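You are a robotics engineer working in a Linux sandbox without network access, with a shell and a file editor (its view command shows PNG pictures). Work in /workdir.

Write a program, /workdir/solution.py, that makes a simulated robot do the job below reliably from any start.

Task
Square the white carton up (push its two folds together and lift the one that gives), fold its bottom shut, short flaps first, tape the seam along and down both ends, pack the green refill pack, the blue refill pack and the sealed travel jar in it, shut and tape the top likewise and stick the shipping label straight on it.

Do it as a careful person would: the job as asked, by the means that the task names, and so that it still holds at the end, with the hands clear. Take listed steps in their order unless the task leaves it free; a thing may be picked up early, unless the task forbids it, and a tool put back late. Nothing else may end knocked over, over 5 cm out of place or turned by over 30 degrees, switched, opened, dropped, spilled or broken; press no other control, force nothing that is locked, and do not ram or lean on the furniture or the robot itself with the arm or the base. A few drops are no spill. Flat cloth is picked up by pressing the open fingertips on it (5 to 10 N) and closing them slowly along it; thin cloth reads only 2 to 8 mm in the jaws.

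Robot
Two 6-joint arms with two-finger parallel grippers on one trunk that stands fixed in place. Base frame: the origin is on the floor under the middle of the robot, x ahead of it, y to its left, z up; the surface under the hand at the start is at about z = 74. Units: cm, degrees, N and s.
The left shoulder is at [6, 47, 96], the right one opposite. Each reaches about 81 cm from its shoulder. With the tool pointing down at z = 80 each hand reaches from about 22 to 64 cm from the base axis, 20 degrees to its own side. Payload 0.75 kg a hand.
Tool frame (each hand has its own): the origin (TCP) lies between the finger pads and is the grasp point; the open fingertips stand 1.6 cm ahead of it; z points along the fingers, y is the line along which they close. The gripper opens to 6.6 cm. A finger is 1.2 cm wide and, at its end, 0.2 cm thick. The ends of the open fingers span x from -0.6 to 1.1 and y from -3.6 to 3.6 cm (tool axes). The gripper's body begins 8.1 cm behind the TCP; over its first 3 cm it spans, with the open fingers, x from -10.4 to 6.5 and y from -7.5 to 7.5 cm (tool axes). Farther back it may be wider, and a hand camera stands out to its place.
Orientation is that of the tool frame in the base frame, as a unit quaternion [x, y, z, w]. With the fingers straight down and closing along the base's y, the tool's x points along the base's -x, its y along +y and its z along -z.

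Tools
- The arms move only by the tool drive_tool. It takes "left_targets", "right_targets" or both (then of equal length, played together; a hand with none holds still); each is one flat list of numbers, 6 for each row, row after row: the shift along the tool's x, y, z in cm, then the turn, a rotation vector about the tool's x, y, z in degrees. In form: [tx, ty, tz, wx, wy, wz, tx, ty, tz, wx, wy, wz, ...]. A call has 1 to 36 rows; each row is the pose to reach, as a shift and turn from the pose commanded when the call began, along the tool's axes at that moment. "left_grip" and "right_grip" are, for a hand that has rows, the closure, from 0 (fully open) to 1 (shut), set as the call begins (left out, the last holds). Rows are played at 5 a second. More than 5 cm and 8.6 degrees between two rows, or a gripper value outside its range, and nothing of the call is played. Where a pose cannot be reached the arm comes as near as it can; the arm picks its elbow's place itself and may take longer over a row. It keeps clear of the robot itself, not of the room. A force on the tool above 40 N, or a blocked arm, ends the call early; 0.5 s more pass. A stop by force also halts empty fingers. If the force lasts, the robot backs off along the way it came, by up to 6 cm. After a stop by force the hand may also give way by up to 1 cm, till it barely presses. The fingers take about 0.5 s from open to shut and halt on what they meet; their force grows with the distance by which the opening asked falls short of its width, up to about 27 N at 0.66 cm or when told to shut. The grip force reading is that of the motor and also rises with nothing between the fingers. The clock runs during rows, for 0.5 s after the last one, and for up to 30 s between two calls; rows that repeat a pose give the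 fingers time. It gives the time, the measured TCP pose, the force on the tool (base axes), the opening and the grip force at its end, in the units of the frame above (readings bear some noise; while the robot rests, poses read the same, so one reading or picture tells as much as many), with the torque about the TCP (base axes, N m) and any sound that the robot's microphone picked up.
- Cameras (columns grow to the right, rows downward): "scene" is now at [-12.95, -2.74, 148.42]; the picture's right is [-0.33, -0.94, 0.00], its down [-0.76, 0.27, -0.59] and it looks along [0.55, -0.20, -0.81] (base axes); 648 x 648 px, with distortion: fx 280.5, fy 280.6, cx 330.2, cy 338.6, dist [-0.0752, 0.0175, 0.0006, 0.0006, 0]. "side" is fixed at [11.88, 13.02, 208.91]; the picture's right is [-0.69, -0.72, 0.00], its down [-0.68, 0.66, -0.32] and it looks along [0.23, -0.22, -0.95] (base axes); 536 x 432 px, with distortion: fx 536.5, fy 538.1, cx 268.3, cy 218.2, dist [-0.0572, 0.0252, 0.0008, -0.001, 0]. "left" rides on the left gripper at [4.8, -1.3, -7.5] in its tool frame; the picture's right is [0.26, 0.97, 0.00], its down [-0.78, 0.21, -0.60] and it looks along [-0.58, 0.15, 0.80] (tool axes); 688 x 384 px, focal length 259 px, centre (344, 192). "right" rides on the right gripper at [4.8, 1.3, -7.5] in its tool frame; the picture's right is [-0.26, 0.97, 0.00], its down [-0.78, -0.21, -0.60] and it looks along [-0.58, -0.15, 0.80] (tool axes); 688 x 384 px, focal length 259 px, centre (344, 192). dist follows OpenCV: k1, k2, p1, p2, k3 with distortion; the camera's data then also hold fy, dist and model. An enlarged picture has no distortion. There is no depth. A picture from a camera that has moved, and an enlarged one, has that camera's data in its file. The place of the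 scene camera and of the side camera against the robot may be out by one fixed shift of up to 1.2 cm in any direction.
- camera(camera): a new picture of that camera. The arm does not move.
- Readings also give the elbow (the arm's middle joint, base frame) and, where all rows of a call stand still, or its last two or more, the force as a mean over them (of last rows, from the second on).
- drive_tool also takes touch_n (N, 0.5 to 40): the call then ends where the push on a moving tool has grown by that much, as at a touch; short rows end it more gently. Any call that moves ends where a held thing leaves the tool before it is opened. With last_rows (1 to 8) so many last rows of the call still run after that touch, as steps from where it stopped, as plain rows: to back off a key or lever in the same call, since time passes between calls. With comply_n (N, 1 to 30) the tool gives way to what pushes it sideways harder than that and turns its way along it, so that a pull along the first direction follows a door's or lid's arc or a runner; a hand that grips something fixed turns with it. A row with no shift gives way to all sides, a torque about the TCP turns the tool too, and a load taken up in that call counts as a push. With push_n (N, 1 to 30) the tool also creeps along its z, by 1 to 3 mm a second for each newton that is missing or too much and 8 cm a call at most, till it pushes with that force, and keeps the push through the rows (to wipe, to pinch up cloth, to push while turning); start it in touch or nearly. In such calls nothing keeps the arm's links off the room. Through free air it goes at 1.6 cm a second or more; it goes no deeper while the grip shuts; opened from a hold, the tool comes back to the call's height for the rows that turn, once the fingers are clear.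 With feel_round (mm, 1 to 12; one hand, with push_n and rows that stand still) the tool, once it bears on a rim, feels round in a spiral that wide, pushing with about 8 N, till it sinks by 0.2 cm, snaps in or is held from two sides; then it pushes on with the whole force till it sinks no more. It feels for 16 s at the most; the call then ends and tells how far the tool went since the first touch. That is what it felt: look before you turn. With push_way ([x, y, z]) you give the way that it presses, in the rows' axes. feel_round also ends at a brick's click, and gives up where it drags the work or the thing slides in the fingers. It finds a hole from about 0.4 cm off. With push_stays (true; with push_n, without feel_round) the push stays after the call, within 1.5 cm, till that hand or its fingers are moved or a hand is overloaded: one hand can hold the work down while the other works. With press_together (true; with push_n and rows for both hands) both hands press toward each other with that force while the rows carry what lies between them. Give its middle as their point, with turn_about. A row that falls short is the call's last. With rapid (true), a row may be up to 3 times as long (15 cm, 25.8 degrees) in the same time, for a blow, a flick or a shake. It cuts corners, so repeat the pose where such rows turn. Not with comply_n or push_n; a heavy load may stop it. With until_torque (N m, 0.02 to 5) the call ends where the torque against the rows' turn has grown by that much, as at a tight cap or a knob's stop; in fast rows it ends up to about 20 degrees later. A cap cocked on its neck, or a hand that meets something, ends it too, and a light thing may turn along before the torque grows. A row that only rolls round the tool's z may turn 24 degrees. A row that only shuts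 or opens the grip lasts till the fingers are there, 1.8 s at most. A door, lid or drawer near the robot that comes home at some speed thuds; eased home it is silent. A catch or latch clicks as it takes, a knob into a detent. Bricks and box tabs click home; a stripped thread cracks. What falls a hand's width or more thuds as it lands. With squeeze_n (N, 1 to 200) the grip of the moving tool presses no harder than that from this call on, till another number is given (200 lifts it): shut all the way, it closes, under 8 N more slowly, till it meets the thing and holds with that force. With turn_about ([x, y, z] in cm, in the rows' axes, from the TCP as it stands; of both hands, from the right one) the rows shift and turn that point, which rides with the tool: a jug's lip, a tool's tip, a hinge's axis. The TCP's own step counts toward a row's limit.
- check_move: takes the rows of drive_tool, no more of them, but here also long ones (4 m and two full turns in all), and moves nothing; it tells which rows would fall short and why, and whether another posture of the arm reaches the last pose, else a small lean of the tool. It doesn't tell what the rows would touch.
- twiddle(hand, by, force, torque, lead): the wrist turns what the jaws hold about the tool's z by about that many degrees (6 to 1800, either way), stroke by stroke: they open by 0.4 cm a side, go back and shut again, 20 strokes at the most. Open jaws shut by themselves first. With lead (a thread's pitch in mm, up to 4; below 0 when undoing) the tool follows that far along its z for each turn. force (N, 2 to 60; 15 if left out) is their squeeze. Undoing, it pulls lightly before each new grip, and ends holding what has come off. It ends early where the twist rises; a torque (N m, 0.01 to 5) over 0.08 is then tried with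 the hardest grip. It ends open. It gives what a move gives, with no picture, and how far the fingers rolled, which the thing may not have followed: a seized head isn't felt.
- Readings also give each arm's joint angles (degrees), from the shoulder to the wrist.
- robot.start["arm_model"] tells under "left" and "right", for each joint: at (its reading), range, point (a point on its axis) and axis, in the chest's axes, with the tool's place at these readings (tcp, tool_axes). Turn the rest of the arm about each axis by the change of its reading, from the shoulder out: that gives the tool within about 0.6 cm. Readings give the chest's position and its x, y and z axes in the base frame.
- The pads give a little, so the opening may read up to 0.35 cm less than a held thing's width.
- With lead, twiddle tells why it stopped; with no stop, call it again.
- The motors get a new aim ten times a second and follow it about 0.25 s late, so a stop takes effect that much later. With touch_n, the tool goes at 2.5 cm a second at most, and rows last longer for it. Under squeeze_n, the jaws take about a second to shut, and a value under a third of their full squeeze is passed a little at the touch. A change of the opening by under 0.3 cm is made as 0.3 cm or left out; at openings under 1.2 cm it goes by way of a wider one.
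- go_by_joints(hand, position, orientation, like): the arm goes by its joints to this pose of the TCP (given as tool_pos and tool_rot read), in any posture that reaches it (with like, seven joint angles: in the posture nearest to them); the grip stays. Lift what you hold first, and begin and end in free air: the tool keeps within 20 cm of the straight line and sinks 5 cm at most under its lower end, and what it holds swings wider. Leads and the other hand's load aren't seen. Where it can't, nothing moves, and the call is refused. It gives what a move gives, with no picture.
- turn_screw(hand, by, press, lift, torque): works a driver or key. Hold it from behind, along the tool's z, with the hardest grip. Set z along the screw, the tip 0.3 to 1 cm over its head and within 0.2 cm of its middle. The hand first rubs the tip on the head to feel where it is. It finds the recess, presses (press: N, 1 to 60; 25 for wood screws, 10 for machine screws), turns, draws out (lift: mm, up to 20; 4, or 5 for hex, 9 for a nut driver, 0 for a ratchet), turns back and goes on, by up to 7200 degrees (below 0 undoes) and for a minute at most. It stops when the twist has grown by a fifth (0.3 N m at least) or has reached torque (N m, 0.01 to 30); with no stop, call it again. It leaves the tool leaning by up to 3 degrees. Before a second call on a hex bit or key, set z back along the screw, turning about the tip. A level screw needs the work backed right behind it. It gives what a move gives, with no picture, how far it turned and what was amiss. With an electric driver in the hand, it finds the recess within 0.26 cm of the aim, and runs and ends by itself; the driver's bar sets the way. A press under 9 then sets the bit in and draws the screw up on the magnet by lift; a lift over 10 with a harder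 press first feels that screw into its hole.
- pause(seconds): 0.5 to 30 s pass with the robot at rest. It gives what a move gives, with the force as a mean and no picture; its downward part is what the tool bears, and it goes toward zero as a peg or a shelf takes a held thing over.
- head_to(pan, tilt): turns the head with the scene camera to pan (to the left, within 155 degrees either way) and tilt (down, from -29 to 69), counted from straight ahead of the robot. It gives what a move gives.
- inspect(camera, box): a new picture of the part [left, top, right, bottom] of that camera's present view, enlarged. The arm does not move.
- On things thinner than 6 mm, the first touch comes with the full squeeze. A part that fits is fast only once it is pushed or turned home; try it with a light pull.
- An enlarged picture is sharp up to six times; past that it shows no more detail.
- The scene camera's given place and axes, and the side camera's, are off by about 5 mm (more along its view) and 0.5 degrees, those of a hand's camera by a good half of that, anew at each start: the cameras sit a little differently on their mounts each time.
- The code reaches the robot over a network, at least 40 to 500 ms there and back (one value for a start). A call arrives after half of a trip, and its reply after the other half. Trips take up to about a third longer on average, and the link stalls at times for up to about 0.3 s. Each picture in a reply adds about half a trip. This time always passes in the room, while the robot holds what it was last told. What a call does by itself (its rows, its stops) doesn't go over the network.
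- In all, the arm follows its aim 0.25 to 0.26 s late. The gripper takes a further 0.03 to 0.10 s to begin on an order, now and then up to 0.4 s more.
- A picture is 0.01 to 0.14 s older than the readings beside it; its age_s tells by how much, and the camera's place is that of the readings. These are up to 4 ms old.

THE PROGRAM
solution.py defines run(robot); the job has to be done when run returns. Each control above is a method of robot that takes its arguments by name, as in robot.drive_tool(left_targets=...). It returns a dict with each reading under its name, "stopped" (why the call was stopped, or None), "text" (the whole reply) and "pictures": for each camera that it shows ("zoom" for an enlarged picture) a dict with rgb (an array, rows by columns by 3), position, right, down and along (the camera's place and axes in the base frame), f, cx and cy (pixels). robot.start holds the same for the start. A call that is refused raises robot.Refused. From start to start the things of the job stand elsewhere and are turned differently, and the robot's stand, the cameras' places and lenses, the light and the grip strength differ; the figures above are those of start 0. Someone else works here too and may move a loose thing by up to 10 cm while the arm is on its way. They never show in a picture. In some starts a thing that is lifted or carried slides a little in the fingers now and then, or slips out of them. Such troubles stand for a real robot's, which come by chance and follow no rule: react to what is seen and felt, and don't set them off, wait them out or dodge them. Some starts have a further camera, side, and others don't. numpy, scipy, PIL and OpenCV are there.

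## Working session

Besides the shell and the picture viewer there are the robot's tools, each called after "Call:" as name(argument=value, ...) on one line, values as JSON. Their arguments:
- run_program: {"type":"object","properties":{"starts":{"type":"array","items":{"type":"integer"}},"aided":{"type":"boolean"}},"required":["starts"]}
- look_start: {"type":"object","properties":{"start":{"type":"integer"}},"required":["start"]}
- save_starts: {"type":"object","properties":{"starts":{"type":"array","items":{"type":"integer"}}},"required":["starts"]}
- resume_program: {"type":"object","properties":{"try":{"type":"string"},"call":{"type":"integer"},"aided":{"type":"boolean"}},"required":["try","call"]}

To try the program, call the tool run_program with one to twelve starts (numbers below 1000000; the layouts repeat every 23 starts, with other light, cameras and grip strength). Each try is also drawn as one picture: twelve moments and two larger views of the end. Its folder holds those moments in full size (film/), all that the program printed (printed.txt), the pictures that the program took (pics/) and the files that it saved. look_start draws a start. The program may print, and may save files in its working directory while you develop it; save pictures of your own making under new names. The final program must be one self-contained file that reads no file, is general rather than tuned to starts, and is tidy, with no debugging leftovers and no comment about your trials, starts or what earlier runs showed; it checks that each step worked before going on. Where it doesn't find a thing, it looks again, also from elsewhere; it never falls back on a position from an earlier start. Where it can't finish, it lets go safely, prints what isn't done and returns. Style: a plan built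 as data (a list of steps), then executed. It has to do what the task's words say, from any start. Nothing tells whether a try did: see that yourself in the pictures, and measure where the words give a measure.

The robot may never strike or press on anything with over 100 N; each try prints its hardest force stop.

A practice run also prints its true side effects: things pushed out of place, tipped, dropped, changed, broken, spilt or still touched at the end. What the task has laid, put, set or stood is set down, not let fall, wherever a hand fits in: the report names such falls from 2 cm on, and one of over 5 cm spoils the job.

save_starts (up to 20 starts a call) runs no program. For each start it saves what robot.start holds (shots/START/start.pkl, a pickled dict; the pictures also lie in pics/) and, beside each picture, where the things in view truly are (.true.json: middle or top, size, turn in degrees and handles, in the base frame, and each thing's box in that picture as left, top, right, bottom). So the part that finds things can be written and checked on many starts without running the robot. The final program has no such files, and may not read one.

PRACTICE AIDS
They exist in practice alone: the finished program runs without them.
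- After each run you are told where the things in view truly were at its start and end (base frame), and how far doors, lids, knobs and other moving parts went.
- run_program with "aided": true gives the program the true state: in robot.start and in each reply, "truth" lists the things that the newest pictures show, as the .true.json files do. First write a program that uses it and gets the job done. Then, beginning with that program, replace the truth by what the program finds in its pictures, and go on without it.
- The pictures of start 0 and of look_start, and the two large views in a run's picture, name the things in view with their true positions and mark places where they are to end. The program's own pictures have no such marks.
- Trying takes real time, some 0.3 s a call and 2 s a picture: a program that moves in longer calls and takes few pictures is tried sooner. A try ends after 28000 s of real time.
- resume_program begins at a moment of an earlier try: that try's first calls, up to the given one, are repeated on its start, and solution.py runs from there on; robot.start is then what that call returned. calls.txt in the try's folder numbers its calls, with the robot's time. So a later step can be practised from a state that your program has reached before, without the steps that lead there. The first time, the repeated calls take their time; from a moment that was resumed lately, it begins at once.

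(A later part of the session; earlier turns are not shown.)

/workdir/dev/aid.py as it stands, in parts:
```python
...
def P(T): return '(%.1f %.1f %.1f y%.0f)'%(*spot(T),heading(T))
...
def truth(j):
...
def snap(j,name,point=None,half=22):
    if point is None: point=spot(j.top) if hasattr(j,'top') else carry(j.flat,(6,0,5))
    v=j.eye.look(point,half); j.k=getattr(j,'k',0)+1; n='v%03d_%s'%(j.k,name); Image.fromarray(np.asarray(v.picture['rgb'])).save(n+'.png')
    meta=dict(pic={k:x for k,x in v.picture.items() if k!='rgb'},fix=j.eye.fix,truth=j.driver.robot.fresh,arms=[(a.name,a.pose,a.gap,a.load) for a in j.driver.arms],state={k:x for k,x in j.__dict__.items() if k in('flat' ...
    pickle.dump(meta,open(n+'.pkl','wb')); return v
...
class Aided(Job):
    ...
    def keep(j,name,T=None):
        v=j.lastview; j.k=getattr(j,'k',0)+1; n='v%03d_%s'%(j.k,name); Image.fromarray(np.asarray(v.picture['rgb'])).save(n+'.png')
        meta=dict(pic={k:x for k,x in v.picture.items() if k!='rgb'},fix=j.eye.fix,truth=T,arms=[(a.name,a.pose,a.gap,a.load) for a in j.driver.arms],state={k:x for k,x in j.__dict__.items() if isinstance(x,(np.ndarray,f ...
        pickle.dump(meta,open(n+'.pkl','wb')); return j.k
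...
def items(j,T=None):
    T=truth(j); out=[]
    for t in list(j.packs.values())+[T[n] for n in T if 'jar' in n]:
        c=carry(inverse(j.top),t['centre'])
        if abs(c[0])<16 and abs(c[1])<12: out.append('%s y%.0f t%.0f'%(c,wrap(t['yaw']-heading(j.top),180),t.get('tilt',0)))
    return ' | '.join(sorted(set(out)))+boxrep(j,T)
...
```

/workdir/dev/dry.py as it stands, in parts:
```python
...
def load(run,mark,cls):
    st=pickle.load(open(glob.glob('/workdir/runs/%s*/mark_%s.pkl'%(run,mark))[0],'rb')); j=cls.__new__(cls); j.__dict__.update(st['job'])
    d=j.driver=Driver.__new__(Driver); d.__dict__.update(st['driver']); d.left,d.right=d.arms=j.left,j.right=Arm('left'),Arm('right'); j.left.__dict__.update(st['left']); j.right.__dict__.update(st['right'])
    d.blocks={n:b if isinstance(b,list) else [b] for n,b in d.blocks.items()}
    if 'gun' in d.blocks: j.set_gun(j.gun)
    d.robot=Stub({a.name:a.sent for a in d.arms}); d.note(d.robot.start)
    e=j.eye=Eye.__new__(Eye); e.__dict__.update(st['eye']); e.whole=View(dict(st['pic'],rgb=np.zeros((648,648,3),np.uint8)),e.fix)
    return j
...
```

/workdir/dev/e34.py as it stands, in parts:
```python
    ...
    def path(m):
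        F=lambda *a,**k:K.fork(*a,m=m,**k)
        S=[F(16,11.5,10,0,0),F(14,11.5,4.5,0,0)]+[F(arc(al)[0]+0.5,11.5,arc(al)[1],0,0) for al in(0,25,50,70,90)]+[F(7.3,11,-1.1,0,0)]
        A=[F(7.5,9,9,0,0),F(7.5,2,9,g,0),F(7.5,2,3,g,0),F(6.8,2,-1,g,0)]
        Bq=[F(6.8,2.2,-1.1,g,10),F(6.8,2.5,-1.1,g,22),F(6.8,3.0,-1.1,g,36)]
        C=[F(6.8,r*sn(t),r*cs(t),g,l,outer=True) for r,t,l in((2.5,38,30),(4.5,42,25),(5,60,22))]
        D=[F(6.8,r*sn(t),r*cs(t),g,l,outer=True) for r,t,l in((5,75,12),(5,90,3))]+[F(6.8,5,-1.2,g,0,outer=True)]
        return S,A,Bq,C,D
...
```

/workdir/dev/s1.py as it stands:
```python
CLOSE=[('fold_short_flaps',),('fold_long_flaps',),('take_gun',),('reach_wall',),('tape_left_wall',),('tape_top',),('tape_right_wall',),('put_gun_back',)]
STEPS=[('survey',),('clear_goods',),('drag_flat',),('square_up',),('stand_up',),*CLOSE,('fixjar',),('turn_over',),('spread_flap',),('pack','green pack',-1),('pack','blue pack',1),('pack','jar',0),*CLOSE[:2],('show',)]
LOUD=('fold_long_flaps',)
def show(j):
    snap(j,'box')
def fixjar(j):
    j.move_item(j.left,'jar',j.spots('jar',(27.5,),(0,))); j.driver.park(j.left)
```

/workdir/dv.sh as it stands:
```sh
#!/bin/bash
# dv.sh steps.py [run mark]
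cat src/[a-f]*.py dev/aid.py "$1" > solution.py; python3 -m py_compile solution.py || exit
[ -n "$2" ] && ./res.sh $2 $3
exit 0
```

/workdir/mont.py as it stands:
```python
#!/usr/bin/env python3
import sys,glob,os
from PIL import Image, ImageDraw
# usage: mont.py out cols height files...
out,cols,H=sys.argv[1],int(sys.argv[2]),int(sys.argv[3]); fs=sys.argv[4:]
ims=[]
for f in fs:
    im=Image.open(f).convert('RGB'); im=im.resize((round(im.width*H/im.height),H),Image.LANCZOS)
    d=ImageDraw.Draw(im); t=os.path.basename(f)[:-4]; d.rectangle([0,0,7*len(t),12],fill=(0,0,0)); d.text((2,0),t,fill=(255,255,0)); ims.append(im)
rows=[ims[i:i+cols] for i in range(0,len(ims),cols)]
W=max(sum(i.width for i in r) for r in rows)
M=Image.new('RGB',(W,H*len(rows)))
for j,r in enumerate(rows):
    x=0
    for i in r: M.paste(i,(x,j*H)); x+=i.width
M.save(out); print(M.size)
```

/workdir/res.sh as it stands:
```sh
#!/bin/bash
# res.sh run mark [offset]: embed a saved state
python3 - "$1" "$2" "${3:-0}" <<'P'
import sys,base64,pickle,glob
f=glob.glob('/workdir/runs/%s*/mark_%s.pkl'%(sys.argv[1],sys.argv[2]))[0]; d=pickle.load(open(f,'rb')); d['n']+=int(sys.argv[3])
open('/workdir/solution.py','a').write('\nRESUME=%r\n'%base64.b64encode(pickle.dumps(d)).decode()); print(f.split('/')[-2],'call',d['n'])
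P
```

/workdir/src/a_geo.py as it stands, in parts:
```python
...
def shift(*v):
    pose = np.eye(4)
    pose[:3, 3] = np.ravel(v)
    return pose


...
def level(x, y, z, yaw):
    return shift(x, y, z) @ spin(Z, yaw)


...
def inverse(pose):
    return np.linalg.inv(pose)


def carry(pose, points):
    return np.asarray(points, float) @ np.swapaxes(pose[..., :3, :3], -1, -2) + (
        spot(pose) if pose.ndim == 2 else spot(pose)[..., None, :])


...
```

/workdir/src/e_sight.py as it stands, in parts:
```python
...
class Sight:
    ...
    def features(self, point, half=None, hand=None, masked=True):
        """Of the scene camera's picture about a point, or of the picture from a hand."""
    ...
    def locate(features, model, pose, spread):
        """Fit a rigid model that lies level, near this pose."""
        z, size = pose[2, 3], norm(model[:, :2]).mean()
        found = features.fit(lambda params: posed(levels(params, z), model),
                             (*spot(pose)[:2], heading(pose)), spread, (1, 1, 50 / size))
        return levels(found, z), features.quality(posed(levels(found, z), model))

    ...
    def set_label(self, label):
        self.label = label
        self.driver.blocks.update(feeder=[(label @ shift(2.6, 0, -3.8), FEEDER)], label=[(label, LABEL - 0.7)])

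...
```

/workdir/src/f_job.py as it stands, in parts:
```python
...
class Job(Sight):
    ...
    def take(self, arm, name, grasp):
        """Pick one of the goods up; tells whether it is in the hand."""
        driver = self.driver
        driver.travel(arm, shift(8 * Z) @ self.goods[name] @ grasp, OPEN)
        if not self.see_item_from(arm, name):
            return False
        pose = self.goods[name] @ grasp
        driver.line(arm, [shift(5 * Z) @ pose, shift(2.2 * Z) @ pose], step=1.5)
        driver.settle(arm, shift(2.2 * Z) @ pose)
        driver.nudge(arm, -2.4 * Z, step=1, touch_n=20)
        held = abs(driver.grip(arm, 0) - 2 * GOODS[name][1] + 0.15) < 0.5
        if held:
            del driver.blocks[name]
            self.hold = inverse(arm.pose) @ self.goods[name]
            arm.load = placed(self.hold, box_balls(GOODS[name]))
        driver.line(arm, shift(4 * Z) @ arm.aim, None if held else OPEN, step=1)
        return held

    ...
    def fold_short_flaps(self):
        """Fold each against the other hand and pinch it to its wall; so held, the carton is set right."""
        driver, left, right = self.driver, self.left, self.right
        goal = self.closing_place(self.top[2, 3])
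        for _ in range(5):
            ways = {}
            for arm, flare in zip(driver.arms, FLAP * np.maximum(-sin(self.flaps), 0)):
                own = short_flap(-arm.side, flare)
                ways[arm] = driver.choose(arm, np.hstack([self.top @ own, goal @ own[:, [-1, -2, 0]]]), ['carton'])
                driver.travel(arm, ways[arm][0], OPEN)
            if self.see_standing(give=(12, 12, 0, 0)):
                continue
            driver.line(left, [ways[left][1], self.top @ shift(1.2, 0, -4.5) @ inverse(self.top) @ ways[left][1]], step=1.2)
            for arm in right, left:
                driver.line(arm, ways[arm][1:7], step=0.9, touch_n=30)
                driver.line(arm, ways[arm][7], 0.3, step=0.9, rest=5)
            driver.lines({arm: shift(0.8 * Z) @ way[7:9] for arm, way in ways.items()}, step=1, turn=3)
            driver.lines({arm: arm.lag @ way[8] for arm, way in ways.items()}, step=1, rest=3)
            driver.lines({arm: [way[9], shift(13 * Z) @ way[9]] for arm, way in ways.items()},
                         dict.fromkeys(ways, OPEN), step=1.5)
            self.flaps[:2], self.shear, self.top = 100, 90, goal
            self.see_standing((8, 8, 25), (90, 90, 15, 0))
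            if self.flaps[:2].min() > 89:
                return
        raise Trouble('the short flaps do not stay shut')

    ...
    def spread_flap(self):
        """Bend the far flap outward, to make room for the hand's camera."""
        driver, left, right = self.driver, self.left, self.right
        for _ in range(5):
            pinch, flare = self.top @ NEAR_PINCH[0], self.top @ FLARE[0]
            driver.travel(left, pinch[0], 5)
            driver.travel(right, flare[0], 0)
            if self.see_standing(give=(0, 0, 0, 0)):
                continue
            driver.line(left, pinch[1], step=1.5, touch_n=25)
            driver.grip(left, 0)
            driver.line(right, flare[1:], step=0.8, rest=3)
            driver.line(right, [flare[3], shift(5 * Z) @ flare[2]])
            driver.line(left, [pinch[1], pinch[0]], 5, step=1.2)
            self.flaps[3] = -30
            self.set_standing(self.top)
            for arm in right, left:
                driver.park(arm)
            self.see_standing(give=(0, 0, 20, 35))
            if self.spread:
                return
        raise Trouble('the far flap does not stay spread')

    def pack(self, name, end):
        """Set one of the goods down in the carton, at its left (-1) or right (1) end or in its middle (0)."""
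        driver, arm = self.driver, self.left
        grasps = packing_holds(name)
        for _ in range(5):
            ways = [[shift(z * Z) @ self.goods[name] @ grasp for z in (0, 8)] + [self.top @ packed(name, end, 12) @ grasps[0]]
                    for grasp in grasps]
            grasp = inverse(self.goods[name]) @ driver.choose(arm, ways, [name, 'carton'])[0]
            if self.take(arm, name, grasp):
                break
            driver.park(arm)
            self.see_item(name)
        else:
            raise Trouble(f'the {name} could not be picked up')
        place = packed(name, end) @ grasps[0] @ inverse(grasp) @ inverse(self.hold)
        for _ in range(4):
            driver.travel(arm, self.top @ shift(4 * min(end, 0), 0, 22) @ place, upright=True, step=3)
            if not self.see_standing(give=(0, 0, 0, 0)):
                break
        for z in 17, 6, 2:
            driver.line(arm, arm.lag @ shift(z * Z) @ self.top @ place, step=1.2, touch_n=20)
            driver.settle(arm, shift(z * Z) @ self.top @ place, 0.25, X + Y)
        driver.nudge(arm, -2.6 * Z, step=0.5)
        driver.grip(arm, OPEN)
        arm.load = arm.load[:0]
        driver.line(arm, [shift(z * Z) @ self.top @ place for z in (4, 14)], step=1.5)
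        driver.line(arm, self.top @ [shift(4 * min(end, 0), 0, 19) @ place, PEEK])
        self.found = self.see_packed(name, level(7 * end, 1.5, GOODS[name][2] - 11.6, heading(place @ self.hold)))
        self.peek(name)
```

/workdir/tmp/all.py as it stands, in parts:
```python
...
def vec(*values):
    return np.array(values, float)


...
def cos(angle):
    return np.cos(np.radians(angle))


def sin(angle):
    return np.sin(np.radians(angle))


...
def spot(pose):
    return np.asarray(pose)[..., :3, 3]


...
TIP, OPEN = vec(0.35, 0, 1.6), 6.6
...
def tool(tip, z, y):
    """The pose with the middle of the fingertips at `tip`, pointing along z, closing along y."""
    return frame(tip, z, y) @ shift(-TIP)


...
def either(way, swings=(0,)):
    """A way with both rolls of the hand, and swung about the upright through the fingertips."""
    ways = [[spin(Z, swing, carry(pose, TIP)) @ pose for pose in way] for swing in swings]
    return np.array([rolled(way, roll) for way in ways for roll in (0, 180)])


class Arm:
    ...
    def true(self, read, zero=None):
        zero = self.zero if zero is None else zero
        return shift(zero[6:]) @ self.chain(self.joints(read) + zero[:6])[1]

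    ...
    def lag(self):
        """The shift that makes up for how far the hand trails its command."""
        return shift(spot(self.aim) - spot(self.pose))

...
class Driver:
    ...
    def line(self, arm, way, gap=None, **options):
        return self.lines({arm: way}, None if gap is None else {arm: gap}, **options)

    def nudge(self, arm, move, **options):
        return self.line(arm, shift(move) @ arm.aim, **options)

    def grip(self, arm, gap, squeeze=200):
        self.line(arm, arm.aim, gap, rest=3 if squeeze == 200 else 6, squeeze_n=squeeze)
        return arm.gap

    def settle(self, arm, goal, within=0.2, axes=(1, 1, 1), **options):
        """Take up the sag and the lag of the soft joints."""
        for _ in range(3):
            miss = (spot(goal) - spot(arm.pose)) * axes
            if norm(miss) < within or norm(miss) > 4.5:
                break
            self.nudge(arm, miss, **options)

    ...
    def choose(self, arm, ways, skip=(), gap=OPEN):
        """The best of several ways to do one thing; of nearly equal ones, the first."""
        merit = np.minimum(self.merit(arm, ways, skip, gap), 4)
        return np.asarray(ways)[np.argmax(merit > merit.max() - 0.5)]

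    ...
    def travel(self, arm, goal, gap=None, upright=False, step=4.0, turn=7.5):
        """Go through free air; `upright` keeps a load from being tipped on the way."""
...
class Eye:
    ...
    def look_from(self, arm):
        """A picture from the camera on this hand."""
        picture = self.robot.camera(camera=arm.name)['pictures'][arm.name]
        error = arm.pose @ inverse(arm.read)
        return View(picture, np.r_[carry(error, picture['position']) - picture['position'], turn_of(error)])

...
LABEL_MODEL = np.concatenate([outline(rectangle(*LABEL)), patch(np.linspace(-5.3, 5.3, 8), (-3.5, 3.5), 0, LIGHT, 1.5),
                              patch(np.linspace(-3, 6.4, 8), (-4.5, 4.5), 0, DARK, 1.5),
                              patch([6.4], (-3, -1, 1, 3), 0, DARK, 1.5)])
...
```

Call:
resume_program(try="runs/120_start12", call=364, aided=true)

```text
start 12: the program ran to its end; ended at 1052 s after 122 calls; force stops 0; side effects: order box front top is still touched; order box back top is still touched; sealed travel jar was let fall 4 cm into its place; picture: runs/123_start12/film.png
truly, at the start (base frame, cm): white carton middle [40.0, -12.5, 74.2], turned -90.0 degrees; refill pack middle [26.2, 9.2, 76.0], turned 78.0 degrees; white carton inside top [34.5, -12.5, 81.8], turned -90.0 degrees; refill pack middle [37.0, 10.0, 76.0], turned -93.0 degrees; sealed travel jar middle [27.2, 27.3, 79.1], turned 106.0 degrees; shipping label middle [50.0, 14.0, 81.5], turned -90.0 degrees; white carton left bottom flap middle [30.5, -9.0, 74.8], turned to 0.0 degrees (shut 90.0, open 0.0); white carton left wall middle [40.0, -9.0, 74.8], turned to 2.0 degrees (shut 90.0, open 0.0); white carton front bottom flap middle [30.1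, -12.5, 74.2], turned to 0.0 degrees (shut 90.0, open 0.0); white carton left top flap middle [49.5, -9.0, 74.8], turned to 0.0 degrees (shut 90.0, open 0.0); white carton front top flap middle [49.9, -12.5, 74.2], turned to 0.0 degrees (shut 90.0, open 0.0); white carton back bottom flap middle [30.1, -27.5, 75.1], turned to 0.0 degrees (shut 90.0, open 0.0); white carton back wall middle [40.0, -27.5, 75.1], turned to 178.0 degrees (shut 90.0, open 0.0); white carton back top flap middle [49.9, -27.5, 75.1], turned to 0.0 degrees (shut 90.0, open 0.0); label feeder middle [52.6, 14.0, 77.7], turned -90.0 degrees
truly, at the end (base frame, cm): white carton middle [41.7, -14.6, 80.2], turned -103.0 degrees; refill pack middle [36.4, -6.1, 76.7], turned -18.0 degrees; refill pack middle [33.1, -19.9, 76.7], turned 174.0 degrees; sealed travel jar middle [32.7, -12.2, 77.1], turned 60.0 degrees; shipping label middle [50.0, 14.0, 81.5], turned -90.0 degrees; white carton right top flap middle [32.5, -20.1, 85.1], turned to 102.0 degrees (shut 90.0, open 0.0); white carton front top flap middle [38.0, -13.7, 86.2], turned to 91.1 degrees (shut 90.0, open 0.0); white carton back top flap middle [30.5, -12.0, 86.4], turned to 88.7 degrees (shut 90.0, open 0.0); white carton right wall middle [31.6, -23.7, 80.2], turned to 89.7 degrees (shut 90.0, open 0.0); white carton left top flap middle [36.0, -5.6, 85.1], turned to 103.0 degrees (shut 90.0, open 0.0); white carton back wall middle [26.8, -11.1, 80.2], turned to 90.3 degrees (shut 90.0, open 0.0); white carton right bottom flap middle [32.5, -20.0, 74.5], turned to 89.7 degrees (shut 90.0, open 0.0); white carton front bottom flap middle [38.0, -13.7, 74.2], turned to 90.0 degrees (shut 90.0, open 0.0); white carton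 back bottom flap middle [30.5, -12.0, 74.2], turned to 90.0 degrees (shut 90.0, open 0.0); white carton left wall middle [36.8, -2.0, 80.2], turned to 89.7 degrees (shut 90.0, open 0.0); white carton left bottom flap middle [35.9, -5.7, 74.5], turned to 89.7 degrees (shut 90.0, open 0.0)
truly, parts that move: white carton left bottom flap turns from 90 (shut) to 0 (open) degrees: 0 at the start, 0 to 106.2 on the way, 89.7 at the end; white carton left wall turns from 90 (shut) to 0 (open) degrees: 2 at the start, 2 to 89.8 on the way, 89.7 at the end; white carton front bottom flap turns from 90 (shut) to 0 (open) degrees: 0 at the start, 0 to 91.3 on the way, 90 at the end; white carton left top flap turns from 90 (shut) to 0 (open) degrees: 0 at the start, -1.1 to 161.3 on the way, 103 at the end; white carton front top flap turns from 90 (shut) to 0 (open) degrees: 0 at the start, -85.4 to 91.1 on the way, 91.1 at the end; white carton back bottom flap turns from 90 (shut) to 0 (open) degrees: 0 at the start, 0 to 91.3 on the way, 90 at the end; white carton back wall turns from 90 (shut) to 0 (open) degrees: 178 at the start, 90.2 to 178 on the way, 90.3 at the end; white carton back top flap turns from 90 (shut) to 0 (open) degrees: 0 at the start, -0.4 to 90.8 on the way, 88.7 at the end
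-43
#18 pack done: call 422 t=890 cpu 4 margin 2.5
   v46 hand jar (60.1 27.5 79.1 y0) -> (60.1 27.5 79.1 y0) q 0.89
   v47 top (33.2 2.0 86.3 y-89) sh 90 [  3.  -1.  -1. -48.] q 0.46 true (33.6 2.0 y-89) z 86.2 tilt 0 sh 90 btf=0 ftf=-43 ltf=-1 rtf=0
   v48 jar q 0.28 False true [ 6.4  1.  -9.6] y-83 t0 | [-1.9  1.7 -6.3] y13 t55 | [-7.2  1.1 -9.6] y84 t0 || box [-0.   0.4 -0. ] y-0 t0 btf=0 ftf=-43
#19 pack done: call 443 t=934 cpu 4 margin 2.5
   v49 top (33.3 2.0 86.3 y-89) sh 90 [  1.  -1.  -1. -48.] q 0.54 true (33.6 2.0 y-89) z 86.2 tilt 0 sh 90 btf=0 ftf=-43 ltf=-1 rtf=0
   v50 top (34.5 -12.7 86.3 y-101) sh 90 [ 95.  92.  -0. -48.] q 0.69 true (34.9 -12.6 y-101) z 86.2 tilt 0 sh 90 btf=0 ftf=-43 ltf=97 rtf=97
#20 fold_short_flaps done: call 459 t=983 cpu 5 margin 2.1
     [460] l tip [  3.  -11.5   7.7] err [0.  0.  0.4] F [2.  0.4 4.2] w 0.0 
     [462] r tip [ 6.9 18.5  2.1] err [-0.1  0.1  0.2] F [-1.6  2.7  3.2] w 6.6 
     [463] l tip [ 6.4 -8.7  1.4] err [ 0.4 -0.7 -1. ] F [10.8  2.4 -3. ] w 0.0 r tip [ 7.3  5.5 -0.1] err [0.4 0.8 0.7] F [-0.7  3.8  9. ] w 6.6 
     [464] r tip [ 7.4  5.  -1.2] err [0.4 0.9 0.4] F [-0.3  7.5 16. ] w 6.6 
     [465] l tip [  3.  -11.5   5.8] err [ 0.  -0.  -1.4] F [13.4  4.  -4.6] w 0.0 
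   v51 top (34.1 -12.9 86.3 y-102) sh 90 [95. 92.  3. 90.] q 0.71 true (34.4 -12.8 y-103) z 86.2 tilt 0 sh 90 btf=1 ftf=90 ltf=97 rtf=97
     [469] l tip [ 2.6 -9.1  6.3] err [-0.4 -0.1 -0.3] F [-10.7  -3.2   1.9] w 0.0 
     [471] l tip [ 3.4 -1.9  0.7] err [0.4 0.1 1.5] F [ 1.  -0.5  9. ] w 0.0 
     [472] l tip [ 3.3 -1.   7.5] err [-0.2 -0.  -0.4] F [-10.8  -4.    1.1] w 0.0 
   v52 top (33.8 -12.8 86.3 y-101) sh 90 [95. 92. 57. 90.] q 0.66 true (34.4 -12.8 y-103) z 86.2 tilt 0 sh 90 btf=48 ftf=90 ltf=98 rtf=97
     [476] l tip [ 3.3 -1.1  7.7] err [-0.2 -0.1 -0.3] F [-14.1  -4.3   1.1] w 0.0 
     [477] l tip [ 3.5 -1.   8.1] err [-0.2 -0.1 -0.2] F [-14.3  -4.7   1. ] w 0.0 
     [478] l tip [3.6 1.7 1.3] err [-0.1  0.1  0.6] F [-5.4 -2.   6.7] w 0.0 
     [479] l tip [4.1 2.1 0.6] err [0.4 0.5 0.4] F [-4.9 -3.4 15.1] w 0.0 
     [480] r tip [9.8 4.3 6.8] err [ 0.  -0.3 -1.6] F [-0.2  0.9 -6.3] w 6.6 
     [481] r tip [58.4 -1.3 19.5] err [ 0.   0.2 -0.7] F [6.1 6.7 2.9] w 6.6 
   v53 top (34.0 -12.9 86.3 y-103) sh 90 [95. 92. 88. 90.] q 0.67 true (34.2 -12.8 y-103) z 86.2 tilt 0 sh 90 btf=88 ftf=91 ltf=103 rtf=102
#21 fold_long_flaps done: call 485 t=1049 cpu 5 margin 2.1
#22 show done: call 486 t=1049 cpu 0 margin 2.1
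```

```bash
cd /workdir; cp dev/s1.py dev/e55.py; echo "STEPS=STEPS[:19]; LOUD=('pack',)" >> dev/e55.py; ./dv.sh dev/e55.py 123 18; grep peek -A0 runs/123_start12/printed.txt; grep ' q 0.* true \[' runs/123_start12/printed.txt | cut -c1-150
```

```text
123_start12 call 422
   v42 green pack q 0.68 (-7.2 1.3 -9.6 y83) true [-7.3  1.1 -9.5] y84 t1 || box [-0.   0.4 -0. ] y-1 t0 btf=0 ftf=-43
   v45 blue pack q 0.45 (6.7 1.2 -9.6 y98) true [ 6.6  1.1 -9.6] y-82 t0 | [-7.   1.2 -9.6] y84 t0 || box [ 0.2  0.5 -0. ] y-0 t0 btf=0 ftf=-43
   v48 jar q 0.28 False true [ 6.4  1.  -9.6] y-83 t0 | [-1.9  1.7 -6.3] y13 t55 | [-7.2  1.1 -9.6] y84 t0 || box [-0.   0.4 -0. ] y-0 t0 btf=0 ftf=-4
```

Call:
resume_program(try="runs/123_start12", call=422, aided=true)

```text
start 12: the program ran to its end; ended at 936 s after 22 calls; force stops 0; side effects: none; picture: runs/124_start12/film.png
truly, at the start (base frame, cm): white carton middle [40.0, -12.5, 74.2], turned -90.0 degrees; refill pack middle [26.2, 9.2, 76.0], turned 78.0 degrees; white carton inside top [34.5, -12.5, 81.8], turned -90.0 degrees; refill pack middle [37.0, 10.0, 76.0], turned -93.0 degrees; sealed travel jar middle [27.2, 27.3, 79.1], turned 106.0 degrees; shipping label middle [50.0, 14.0, 81.5], turned -90.0 degrees; white carton left bottom flap middle [30.5, -9.0, 74.8], turned to 0.0 degrees (shut 90.0, open 0.0); white carton left wall middle [40.0, -9.0, 74.8], turned to 2.0 degrees (shut 90.0, open 0.0); white carton front bottom flap middle [30.1, -12.5, 74.2], turned to 0.0 degrees (shut 90.0, open 0.0); white carton left top flap middle [49.5, -9.0, 74.8], turned to 0.0 degrees (shut 90.0, open 0.0); white carton front top flap middle [49.9, -12.5, 74.2], turned to 0.0 degrees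 (shut 90.0, open 0.0); white carton back bottom flap middle [30.1, -27.5, 75.1], turned to 0.0 degrees (shut 90.0, open 0.0); white carton back wall middle [40.0, -27.5, 75.1], turned to 178.0 degrees (shut 90.0, open 0.0); white carton back top flap middle [49.9, -27.5, 75.1], turned to 0.0 degrees (shut 90.0, open 0.0); label feeder middle [52.6, 14.0, 77.7], turned -90.0 degrees
truly, at the end (base frame, cm): white carton middle [41.2, 2.3, 80.2], turned -90.0 degrees; refill pack middle [33.9, 9.4, 76.7], turned -5.0 degrees; white carton inside top [33.5, 2.2, 74.8], turned -90.0 degrees; refill pack middle [34.4, -4.3, 76.7], turned -172.0 degrees; sealed travel jar middle [35.8, 2.3, 79.5], turned 109.0 degrees; shipping label middle [50.0, 14.0, 81.5], turned -90.0 degrees; white carton left top flap middle [33.4, 13.5, 89.7], turned to -1.0 degrees (shut 90.0, open 0.0); white carton back top flap middle [25.8, 2.1, 90.1], turned to -0.4 degrees (shut 90.0, open 0.0); white carton front top flap middle [43.8, 2.3, 89.1], turned to -43.4 degrees (shut 90.0, open 0.0); white carton right top flap middle [33.6, -9.0, 89.7], turned to -0.0 degrees (shut 90.0, open 0.0); white carton left wall middle [33.4, 13.4, 80.2], turned to 89.8 degrees (shut 90.0, open 0.0); white carton back wall middle [25.9, 2.1, 80.2], turned to 90.2 degrees (shut 90.0, open 0.0); white carton right wall middle [33.6, -9.0, 80.2], turned to 89.8 degrees (shut 90.0, open 0.0); white carton left bottom flap middle [33.5, 9.6, 74.6], turned to 90.0 degrees (shut 90.0, open 0.0); white carton front bottom flap middle [37.4, 2.3, 74.2], turned to 90.3 degrees (shut 90.0, open 0.0); white carton back bottom flap middle [29.7, 2.2, 74.2], turned to 90.3 degrees (shut 90.0, open 0.0)
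truly, parts that move: white carton left bottom flap turns from 90 (shut) to 0 (open) degrees: 0 at the start, 0 to 106.2 on the way, 90 at the end; white carton left wall turns from 90 (shut) to 0 (open) degrees: 2 at the start, 2 to 89.8 on the way, 89.8 at the end; white carton front bottom flap turns from 90 (shut) to 0 (open) degrees: 0 at the start, 0 to 91.3 on the way, 90.3 at the end; white carton left top flap turns from 90 (shut) to 0 (open) degrees: 0 at the start, -1 to 1 on the way, -1 at the end; white carton front top flap turns from 90 (shut) to 0 (open) degrees: 0 at the start, -85.4 to 0.5 on the way, -43.4 at the end; white carton back bottom flap turns from 90 (shut) to 0 (open) degrees: 0 at the start, 0 to 91.3 on the way, 90.3 at the end; white carton back wall turns from 90 (shut) to 0 (open) degrees: 178 at the start, 90.2 to 178 on the way, 90.2 at the end; white carton back top flap turns from 90 (shut) to 0 (open) degrees: 0 at the start, -0.4 to 1.3 on the way, -0.4 at the end
     [423] l tip [-24.9  27.4   3.9] err [-0.1 -0.3  0.1] F [-2.9 -7.2  1.4] w 6.6 
   v46 hand jar (60.1 27.5 79.1 y0) -> (60.1 27.4 79.1 y0) q 0.90
     [425] l tip [-24.8  27.7  -1.7] err [0.  0.  0.4] F [0.6 1.1 4.2] w 6.6 
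     [426] l tip [-24.8  27.7  -2.1] err [0.  0.1 0.3] F [1.2 1.7 4.2] w 6.6 
     [427] l tip [-24.8  27.7  -4.5] err [-0.   0.   0.3] F [0.3 2.8 4. ] w 6.6 
     [428] l tip [-24.8  27.6  -4.7] err [-0.  0.  0.] F [1.  2.3 4.6] w 5.2 
     [429] l tip [-25.   27.1  -2.8] err [-0.2 -0.5 -2. ] F [ 2.2  4.1 -6.8] w 5.2 
     [430] l tip [ 0.1  2.2 17.7] err [ 0.1 -0.2  0.1] F [-4.9 -2.8 -0.7] w 5.2 
   v47 top (33.2 2.3 86.3 y-89) sh 90 [  3.  -1.  -1. -48.] q 0.45 true (33.5 2.2 y-89) z 86.2 tilt 0 sh 90 btf=0 ftf=-43 ltf=-1 rtf=0
     [434] l tip [ 0.1  2.3 13.7] err [0. 0. 0.] F [-0.6 -1.1 -4.2] w 5.2 STOP
     [435] l tip [ 0.1  2.4 12.8] err [ 0. -0.  0.] F [15.4  6.9  3.3] w 5.2 STOP
     [436] l tip [ 0.4  2.8 -1.1] err [0.4 0.3 1.3] F [1.9 0.5 3.8] w 5.2 
     [437] l tip [-0.3  2.5 -2. ] err [0.2 0.3 0.4] F [9.3 4.  0. ] w 5.2 
     [438] l tip [-0.1  2.6 -3.9] err [0.3 0.4 1.1] F [-3.5 -1.5  1.9] w 5.2 
     [439] l tip [-0.1  2.5 -3.9] err [0.3 0.3 1.1] F [ 0.4 -0.1  2.4] w 6.6 
     [440] l tip [-0.3  2.5  9.1] err [-0.2  0.  -0.5] F [ 1.6  0.8 -6. ] w 6.6 
     [441] l tip [-3.   0.2 10.9] err [-0.1  0.2 -0.1] F [ 9.9  7.2 -1. ] w 6.6 
   v48 jar q 0.83 (-0.0 2.7 -6.5 y90) true [ 0.   2.6 -6.8] y18 t0 | [ 6.6  1.1 -9.6] y-83 t0 | [-7.1  0.8 -9.6] y84 t0 || box [ 0.1  0.3 -0. ] y-0 t0 btf=0 ftf=-43
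#19 pack done: call 444 t=934 cpu 3 margin 2.5
```

```bash
cd /workdir; python3 - <<'EOF'
p='src/f_job.py'; s=open(p).read()
s=s.replace("self.top @ place, step=1.2, touch_n=20)","self.top @ place, step=1.2)").replace("driver.nudge(arm, -2.6 * Z, step=0.5)","driver.nudge(arm, -3 * Z, step=0.5)")
s=s.replace(", touch_n=20)",")").replace(", touch_n=30)",")").replace(", touch_n=25)",")")
open(p,'w').write(s)
EOF
grep -n touch_n src/*.py | cut -c1-140; sed -i "s/\*CLOSE\[:2\],('show',)/*CLOSE,('show',)/; s/^LOUD=.*/LOUD=()/" dev/s1.py; ./dv.sh dev/s1.py 123 21
```

```text
src/f_job.py:83:            if not driver.line(arm, shift(-1.5 * Z) @ below, step=0.3, touch_n=8):
src/f_job.py:190:        self.driver.line(arm, shift(-1.4 * Z) @ pose, step=0.3, touch_n=7)
src/f_job.py:210:            driver.line(right, arc, step=0.8, touch_n=22)
123_start12 call 485
```

Call:
resume_program(try="runs/123_start12", call=485, aided=true)

```text
start 12: the program ran to its end; ended at 1254 s after 116 calls; force stops 0; side effects: sealed travel jar was let fall 3 cm into its place; picture: runs/125_start12/film.png
truly, at the start (base frame, cm): white carton middle [40.0, -12.5, 74.2], turned -90.0 degrees; refill pack middle [26.2, 9.2, 76.0], turned 78.0 degrees; white carton inside top [34.5, -12.5, 81.8], turned -90.0 degrees; refill pack middle [37.0, 10.0, 76.0], turned -93.0 degrees; sealed travel jar middle [27.2, 27.3, 79.1], turned 106.0 degrees; shipping label middle [50.0, 14.0, 81.5], turned -90.0 degrees; white carton left bottom flap middle [30.5, -9.0, 74.8], turned to 0.0 degrees (shut 90.0, open 0.0); white carton left wall middle [40.0, -9.0, 74.8], turned to 2.0 degrees (shut 90.0, open 0.0); white carton front bottom flap middle [30.1, -12.5, 74.2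], turned to 0.0 degrees (shut 90.0, open 0.0); white carton left top flap middle [49.5, -9.0, 74.8], turned to 0.0 degrees (shut 90.0, open 0.0); white carton front top flap middle [49.9, -12.5, 74.2], turned to 0.0 degrees (shut 90.0, open 0.0); white carton back bottom flap middle [30.1, -27.5, 75.1], turned to 0.0 degrees (shut 90.0, open 0.0); white carton back wall middle [40.0, -27.5, 75.1], turned to 178.0 degrees (shut 90.0, open 0.0); white carton back top flap middle [49.9, -27.5, 75.1], turned to 0.0 degrees (shut 90.0, open 0.0); label feeder middle [52.6, 14.0, 77.7], turned -90.0 degrees
truly, at the end (base frame, cm): white carton middle [41.5, -14.0, 80.2], turned -102.0 degrees; refill pack middle [35.8, -5.9, 76.7], turned -17.0 degrees; refill pack middle [33.4, -19.4, 76.7], turned 176.0 degrees; sealed travel jar middle [36.9, -13.9, 79.5], turned 95.0 degrees; shipping label middle [50.0, 14.0, 81.5], turned -90.0 degrees; blue tape gun middle [40.3, -53.6, 76.9], turned 14.0 degrees
truly, parts that move: white carton left bottom flap turns from 90 (shut) to 0 (open) degrees: 0 at the start, 0 to 90.1 on the way, 89.7 at the end; white carton left wall turns from 90 (shut) to 0 (open) degrees: 2 at the start, 2 to 89.8 on the way, 89.7 at the end; white carton front bottom flap turns from 90 (shut) to 0 (open) degrees: 0 at the start, 0 to 90.4 on the way, 90 at the end; white carton left top flap turns from 90 (shut) to 0 (open) degrees: 0 at the start, -1 to 161.3 on the way, 100.3 at the end; white carton front top flap turns from 90 (shut) to 0 (open) degrees: 0 at the start, -43.4 to 91.1 on the way, 90.8 at the end; white carton back bottom flap turns from 90 (shut) to 0 (open) degrees: 0 at the start, 0 to 90.3 on the way, 90 at the end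; white carton back wall turns from 90 (shut) to 0 (open) degrees: 178 at the start, 90.2 to 178 on the way, 90.3 at the end; white carton back top flap turns from 90 (shut) to 0 (open) degrees: 0 at the start, -0.4 to 91 on the way, 91 at the end
ive_tool]  ['heard: rip']
   [517 drive_tool]  ['heard: rip, rip']
   v57 held q 0.85 err [ 0.1 -0.2 -0.4] grip [-24.    3.7  -0.1] pitch 20 off 6.2 0.5 | roller [-11.2   0.9   1.3] lean 25 tilt 1.0 yaw 0.2
   v58 held q 0.85 err [ 0.1 -0.1 -0.3] grip [-24.    3.7  -0.2] pitch 21 off 5.7 1.7 | roller [-10.5   0.8   1.7] lean 24 tilt 1.0 yaw -1.8
   v59 held q 0.85 err [ 0.  -0.1 -0.1] grip [-24.1   3.6  -0.2] pitch 22 off 1.3 -0.2 | roller [-8.5  0.1  1.7] lean 20 tilt -0.9 yaw -0.6
   [531 drive_tool]  ['heard: rip']
#24 tape_left_wall done: call 531 t=1127 cpu 4 margin 2.1
   v60 held q 0.86 err [ 0.4 -0.1 -0.2] grip [-24.2   3.7  -0.2] pitch 23 off 1.5 0.5 | roller [-8.6  0.3  1.4] lean 22 tilt -0.1 yaw -1.6
   [537 drive_tool]  ['heard: rip']
   [539 drive_tool]  ['heard: rip']
   [540 drive_tool]  ['heard: rip']
   [541 drive_tool]  ['heard: rip']
   v61 held q 0.84 err [-0.1  0.  -0.1] grip [-24.1   3.7  -0.2] pitch 22 off 5.8 1.2 | roller [0.1 0.4 1.2] lean 35 tilt 1.1 yaw 0.5
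   [545 drive_tool]  ['heard: rip']
   [546 drive_tool]  ['heard: rip']
   [547 drive_tool]  ['heard: rip']
   [548 drive_tool]  ['heard: rip']
   [549 drive_tool]  ['heard: rip']
   [550 drive_tool]  ['heard: rip']
10.2 fk [10.1  0.1  1. ] [-24.    3.7  -0.1] pitch 22 off 6.7 1.7 | roller [10.   0.2  1.3] lean 37 t 1.0 y 3.4 || box [-0.2  0.2 -0. ] y0 t0 btf=91 ftf=90 1.55
#25 tape_top done: call 552 t=1161 cpu 3 margin 2.1
   v62 top (31.6 -12.3 86.3 y-102) sh 90 [95. 92. 88. 90.] q 0.47 true (34.2 -12.8 y-103) z 86.2 tilt 0 sh 90 btf=91 ftf=90 ltf=100 rtf=101
   v63 held q 0.85 err [ 0.2  0.5 -0.4] grip [-24.2   3.6  -0. ] pitch 21 off -2.6 -0.2 | roller [14.1 -0.4 -0.4] lean 42 tilt 2.1 yaw -0.3
   v64 held q 0.83 err [ 0.1  0.3 -0.3] grip [-24.4   3.5  -0. ] pitch 20 off -2.8 -1.0 | roller [13.6 -0.5 -0.1] lean 67 tilt 0.9 yaw -1.3
   v65 held q 0.84 err [-0.1  0.1 -0.3] grip [-24.3   3.5   0. ] pitch 19 off -6.9 -1.5 | roller [13.3  1.  -2.7] lean 61 tilt 2.0 yaw 1.2
   [582 drive_tool]  ['heard: snap']
[-5.5 42. ] fk [12.7 -0.2 -5.5] [-24.2   3.5  -0.1] pitch 19 off -9.0 -2.5 | roller [13.6 -0.2 -5.5] lean 37 t 1.1 y -0.0 || box [ 0.2  2.9 -0. ] y-0 t0 btf=91 ftf=90 -1.08
#26 tape_right_wall done: call 589 t=1229 cpu 6 margin 2.1
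   v66 held q 0.84 err [ 0.3  0.3 -0.6] grip [-24.1   3.5   0. ] pitch 19 off -5.9 -3.5 | roller [20.  -0.1 -0.4] lean 35 tilt -0.1 yaw 1.4
#27 put_gun_back done: call 600 t=1252 cpu 2 margin 2.1
#28 show done: call 601 t=1252 cpu 0 margin 2.1
```

```bash
cd /workdir; python3 mont.py tmp/m.png 3 450 runs/125_start12/v062_top.png runs/125_start12/v067_box.png runs/119_start12/v034_top.png
```

```text
(1350, 450)
```

View /workdir/tmp/m.png

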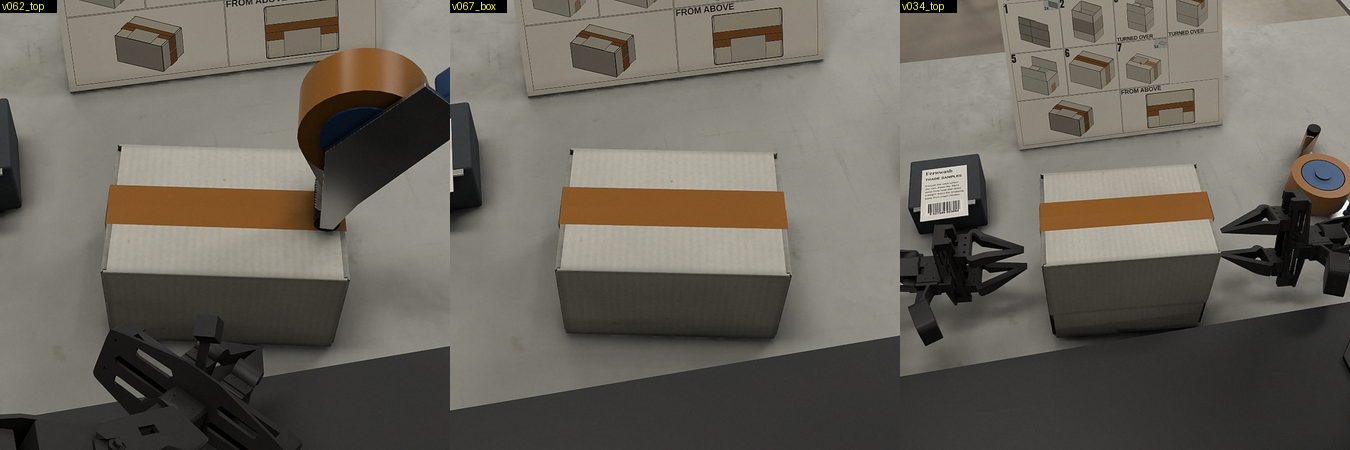

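```bash
cd /workdir; cat > dev/e56.py <<'EOF'
STEPS=[('x',)]*27+[('look',)]
def look(j):
    snap(j,'leaf',vec(68,-17,82),13); snap(j,'label',spot(j.label),9)
    p=j.label@tool((-9,0,3),(cos(35),0,-sin(35)),Y)
    j.driver.travel(j.left,j.driver.choose(j.left,either([p]))[0],OPEN); j.lastview=j.eye.look_from(j.left); j.keep('hand')
    T=truth(j); print({k:v for k,v in T['shipping label'].items() if k!='box'},T['label feeder'],P(j.label)); print([(k,v) for k,v in T.items() if 'goal' in k or 'goal' in str(v)])
EOF
./dv.sh dev/e56.py 125 27; grep -l goal shots/12/pics/*.true.json; python3 -c "
import json;d=json.load(open('/workdir/shots/12/pics/000_scene.true.json'));print([t for t in (d if isinstance(d,list) else d.get('things',d)) if 'label' in str(t)])" | cut -c1-900
```

```text
125_start12 call 600
[{'name': 'shipping label', 'centre': [50.0, 14.0, 81.5], 'size': [7.6, 11.4, 0.0], 'yaw': -90.0, 'tilt': 0, 'foot_top_z': [81.4, 81.6], 'box': [309, 208, 347, 245]}, {'name': 'label feeder', 'centre': [52.6, 14.0, 77.7], 'size': [12.0, 11.8, 7.5], 'yaw': -90.0, 'tilt': 0, 'foot_top_z': [74.0, 81.5], 'box': [304, 201, 357, 256]}]
```

Call:
resume_program(try="runs/125_start12", call=600, aided=true)

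```text
start 12: the program ran to its end; ended at 1260 s after 6 calls; force stops 0; side effects: sealed travel jar was let fall 3 cm into its place; picture: runs/126_start12/film.png
truly, at the start (base frame, cm): white carton middle [40.0, -12.5, 74.2], turned -90.0 degrees; refill pack middle [26.2, 9.2, 76.0], turned 78.0 degrees; white carton inside top [34.5, -12.5, 81.8], turned -90.0 degrees; refill pack middle [37.0, 10.0, 76.0], turned -93.0 degrees; sealed travel jar middle [27.2, 27.3, 79.1], turned 106.0 degrees; shipping label middle [50.0, 14.0, 81.5], turned -90.0 degrees; white carton left bottom flap middle [30.5, -9.0, 74.8], turned to 0.0 degrees (shut 90.0, open 0.0); white carton left wall middle [40.0, -9.0, 74.8], turned to 2.0 degrees (shut 90.0, open 0.0); white carton front bottom flap middle [30.1, -12.5, 74.2], turned to 0.0 degrees (shut 90.0, open 0.0); white carton left top flap middle [49.5, -9.0, 74.8], turned to 0.0 degrees (shut 90.0, open 0.0); white carton front top flap middle [49.9, -12.5, 74.2], turned to 0.0 degrees (shut 90.0, open 0.0); white carton back bottom flap middle [30.1, -27.5, 75.1], turned to 0.0 degrees (shut 90.0, open 0.0); white carton back wall middle [40.0, -27.5, 75.1], turned to 178.0 degrees (shut 90.0, open 0.0); white carton back top flap middle [49.9, -27.5, 75.1], turned to 0.0 degrees (shut 90.0, open 0.0); label feeder middle [52.6, 14.0, 77.7], turned -90.0 degrees
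truly, at the end (base frame, cm): white carton middle [41.5, -14.1, 80.2], turned -102.0 degrees; shipping label middle [50.0, 14.0, 81.5], turned -90.0 degrees; label feeder middle [52.6, 14.0, 77.7], turned -90.0 degrees; white carton left wall middle [36.4, -1.6, 80.2], turned to 89.7 degrees (shut 90.0, open 0.0); white carton left top flap middle [35.6, -5.2, 85.2], turned to 101.1 degrees (shut 90.0, open 0.0); white carton front top flap middle [37.8, -13.3, 86.3], turned to 90.7 degrees (shut 90.0, open 0.0); white carton back top flap middle [30.2, -11.7, 86.2], turned to 91.1 degrees (shut 90.0, open 0.0); white carton back wall middle [26.5, -10.9, 80.2], turned to 90.3 degrees (shut 90.0, open 0.0); white carton right top flap middle [32.4, -19.8, 85.1], turned to 102.2 degrees (shut 90.0, open 0.0); white carton right wall middle [31.7, -23.4, 80.2], turned to 89.7 degrees (shut 90.0, open 0.0); blue tape gun middle [40.3, -53.6, 76.9], turned 15.0 degrees
truly, parts that move: white carton left bottom flap turns from 90 (shut) to 0 (open) degrees: 0 at the start, 0 to 0 on the way, 0 at the end; white carton left wall turns from 90 (shut) to 0 (open) degrees: 2 at the start, 2 to 89.7 on the way, 89.7 at the end; white carton front bottom flap turns from 90 (shut) to 0 (open) degrees: 0 at the start, 0 to 0 on the way, 0 at the end; white carton left top flap turns from 90 (shut) to 0 (open) degrees: 0 at the start, 0 to 103.7 on the way, 101.1 at the end; white carton front top flap turns from 90 (shut) to 0 (open) degrees: 0 at the start, 0 to 91.2 on the way, 90.7 at the end; white carton back bottom flap turns from 90 (shut) to 0 (open) degrees: 0 at the start, 0 to 0 on the way, 0 at the end; white carton back wall turns from 90 (shut) to 0 (open)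 degrees: 178 at the start, 90.3 to 178 on the way, 90.3 at the end; white carton back top flap turns from 90 (shut) to 0 (open) degrees: 0 at the start, 0 to 91.1 on the way, 91.1 at the end
{'name': 'shipping label', 'centre': [50.0, 14.0, 81.5], 'size': [7.6, 11.4, 0.0], 'yaw': -90.0, 'tilt': 0, 'foot_top_z': [81.4, 81.6]} {'name': 'label feeder', 'centre': [52.6, 14.0, 77.7], 'size': [12.0, 11.8, 7.5], 'yaw': -90.0, 'tilt': 0, 'foot_top_z': [74.0, 81.5]} (49.4 13.9 81.5 y0)
[]
#28 look done: call 606 t=1258 cpu 1 margin 2.1
```

```bash
cd /workdir; python3 mont.py tmp/m.png 3 480 runs/126_start12/v*leaf.png runs/126_start12/v*label.png runs/126_start12/v*hand.png; python3 - <<'EOF'
import sys; sys.path.insert(0,'/workdir/dev'); import lay
for s in range(23):
    T=lay.truth(s); t=T['shipping label']; print(s,t['centre'],t['yaw'],end=' | ')
EOF
```

```text
(1820, 480)
0 [55.4, 3.3, 81.5] -67.0 | 1 [55.0, 9.0, 81.5] -90.0 | 2 [50.0, 9.0, 81.5] -90.0 | 3 [51.6, 11.4, 81.5] -92.0 | 4 [46.7, 13.5, 81.5] -83.0 | 5 [58.3, 9.5, 81.5] -66.0 | 6 [52.8, 2.6, 81.5] -59.0 | 7 [47.2, 9.1, 81.5] -84.0 | 8 [47.3, 14.7, 81.5] -108.0 | 9 [53.4, 5.5, 81.5] -98.0 | 10 [43.1, 10.7, 81.5] -64.0 | 11 [54.6, 11.3, 81.5] -80.0 | 12 [50.0, 14.0, 81.5] -90.0 | 13 [63.4, -5.2, 81.5] -91.0 | 14 [56.1, 14.5, 81.5] -93.0 | 15 [56.8, 2.4, 81.5] -106.0 | 16 [58.4, 15.1, 81.5] -108.0 | 17 [60.5, 8.2, 81.5] -96.0 | 18 [47.2, 11.5, 81.5] -94.0 | 19 [48.6, -3.2, 81.5] -82.0 | 20 [42.4, -0.1, 81.5] -73.0 | 21 [56.5, 0.2, 81.5] -78.0 | 22 [53.7, 14.9, 81.5] -110.0 | 
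```

View /workdir/tmp/m.png

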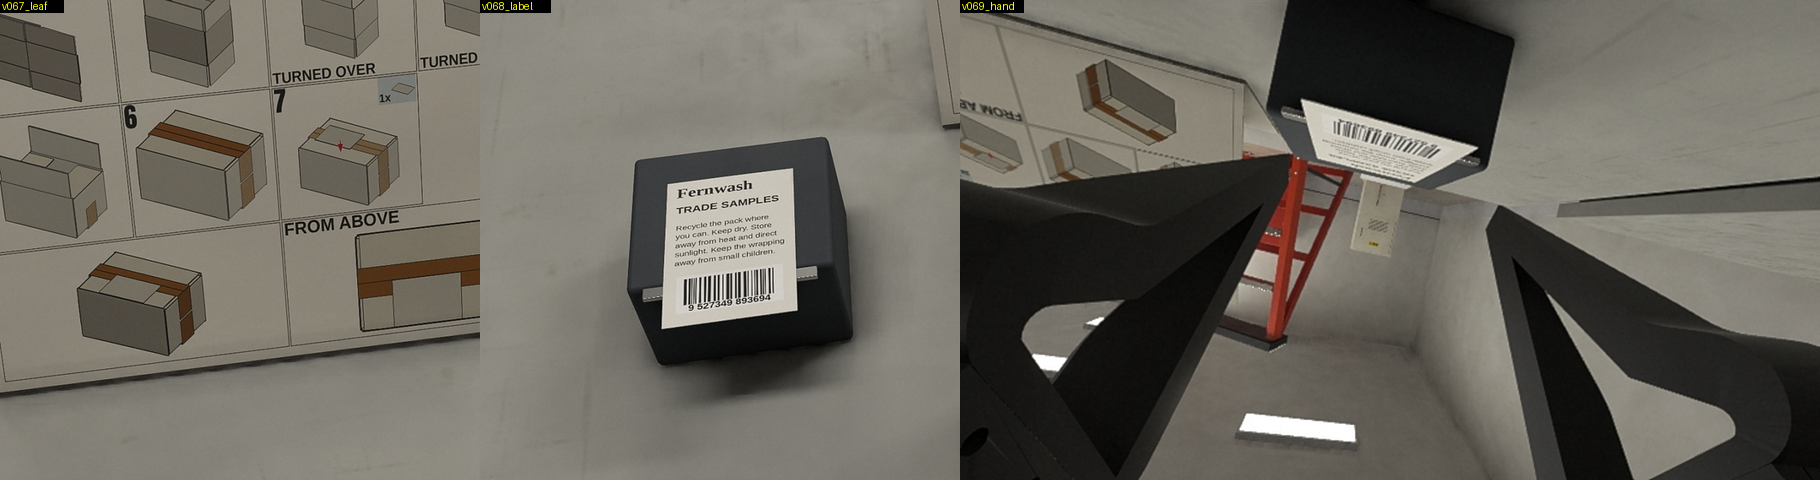

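```bash
cd /workdir; cat > dev/e57.py <<'EOF'
STEPS=[('x',)]*27+[('look',),('pick',),('carry_',)]
def lab(j,tag,frame_=None,half=12):
    T=truth(j); t=T.get('shipping label'); F=j.left.pose
    print('  ',tag,'w %.2f'%j.left.gap,'tip',carry(F,TIP),t and (t['centre'],t['size'],t['yaw'],t['tilt'],t['foot_top_z']),t and carry(inverse(F),t['centre'])); snap(j,tag,carry(F,(0,0,5)),half)
def label_hold(p,x=-4.2): return tool((x,0,0),(cos(p),0,-sin(p)),Z)
def look(j):
    d,arm=j.driver,j.left
    d.travel(arm,d.choose(arm,either([j.label@tool((-2,0,9),-Z,Y)]))[0],OPEN)
    new,q=j.locate(j.features(spot(j.label),hand=arm),LABEL_MODEL,j.label,(2.5,2.5,8)); print(P(j.label),P(new),q); j.keep('hand'); j.set_label(new)
def pick(j):
    d,arm=j.driver,j.left
    way=d.choose(arm,either([j.label@label_hold(25,x) for x in (-9,-4.2)]),['label','feeder'],3); j.grasp=inverse(j.label)@way[1]
    d.travel(arm,way[0],3); d.settle(arm,way[0],0.15); d.line(arm,arm.lag@way[1],step=0.8); d.settle(arm,way[1],0.15); lab(j,'at')
    d.grip(arm,0); lab(j,'shut')
    for k,(x,z) in enumerate(((0.3,2),(0.8,4),(1.5,7),(1.5,12))):
        d.line(arm,j.label@shift(x,0,z)@j.grasp,step=0.6); lab(j,'up%d'%k)
def carry_(j):
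    d,arm=j.driver,j.left; goal=j.top@shift(0,3.4,0)
    d.travel(arm,shift(0,0,10)@goal@j.grasp,upright=True,step=2); lab(j,'over',half=16); j.lastview=j.eye.look_from(arm); j.keep('hand')
EOF
python3 - <<'EOF'
import pickle,numpy as np,glob
f=glob.glob('/workdir/runs/125*/mark_27.pkl')[0]; d=pickle.load(open(f,'rb'))
exec(open('/workdir/src/a_geo.py').read()); d['job']['top']=level(33.8,-12.5,86.275,-102); pickle.dump(d,open(f,'wb'))
EOF
./dv.sh dev/e57.py 125 27
```

```text
125_start12 call 600
```

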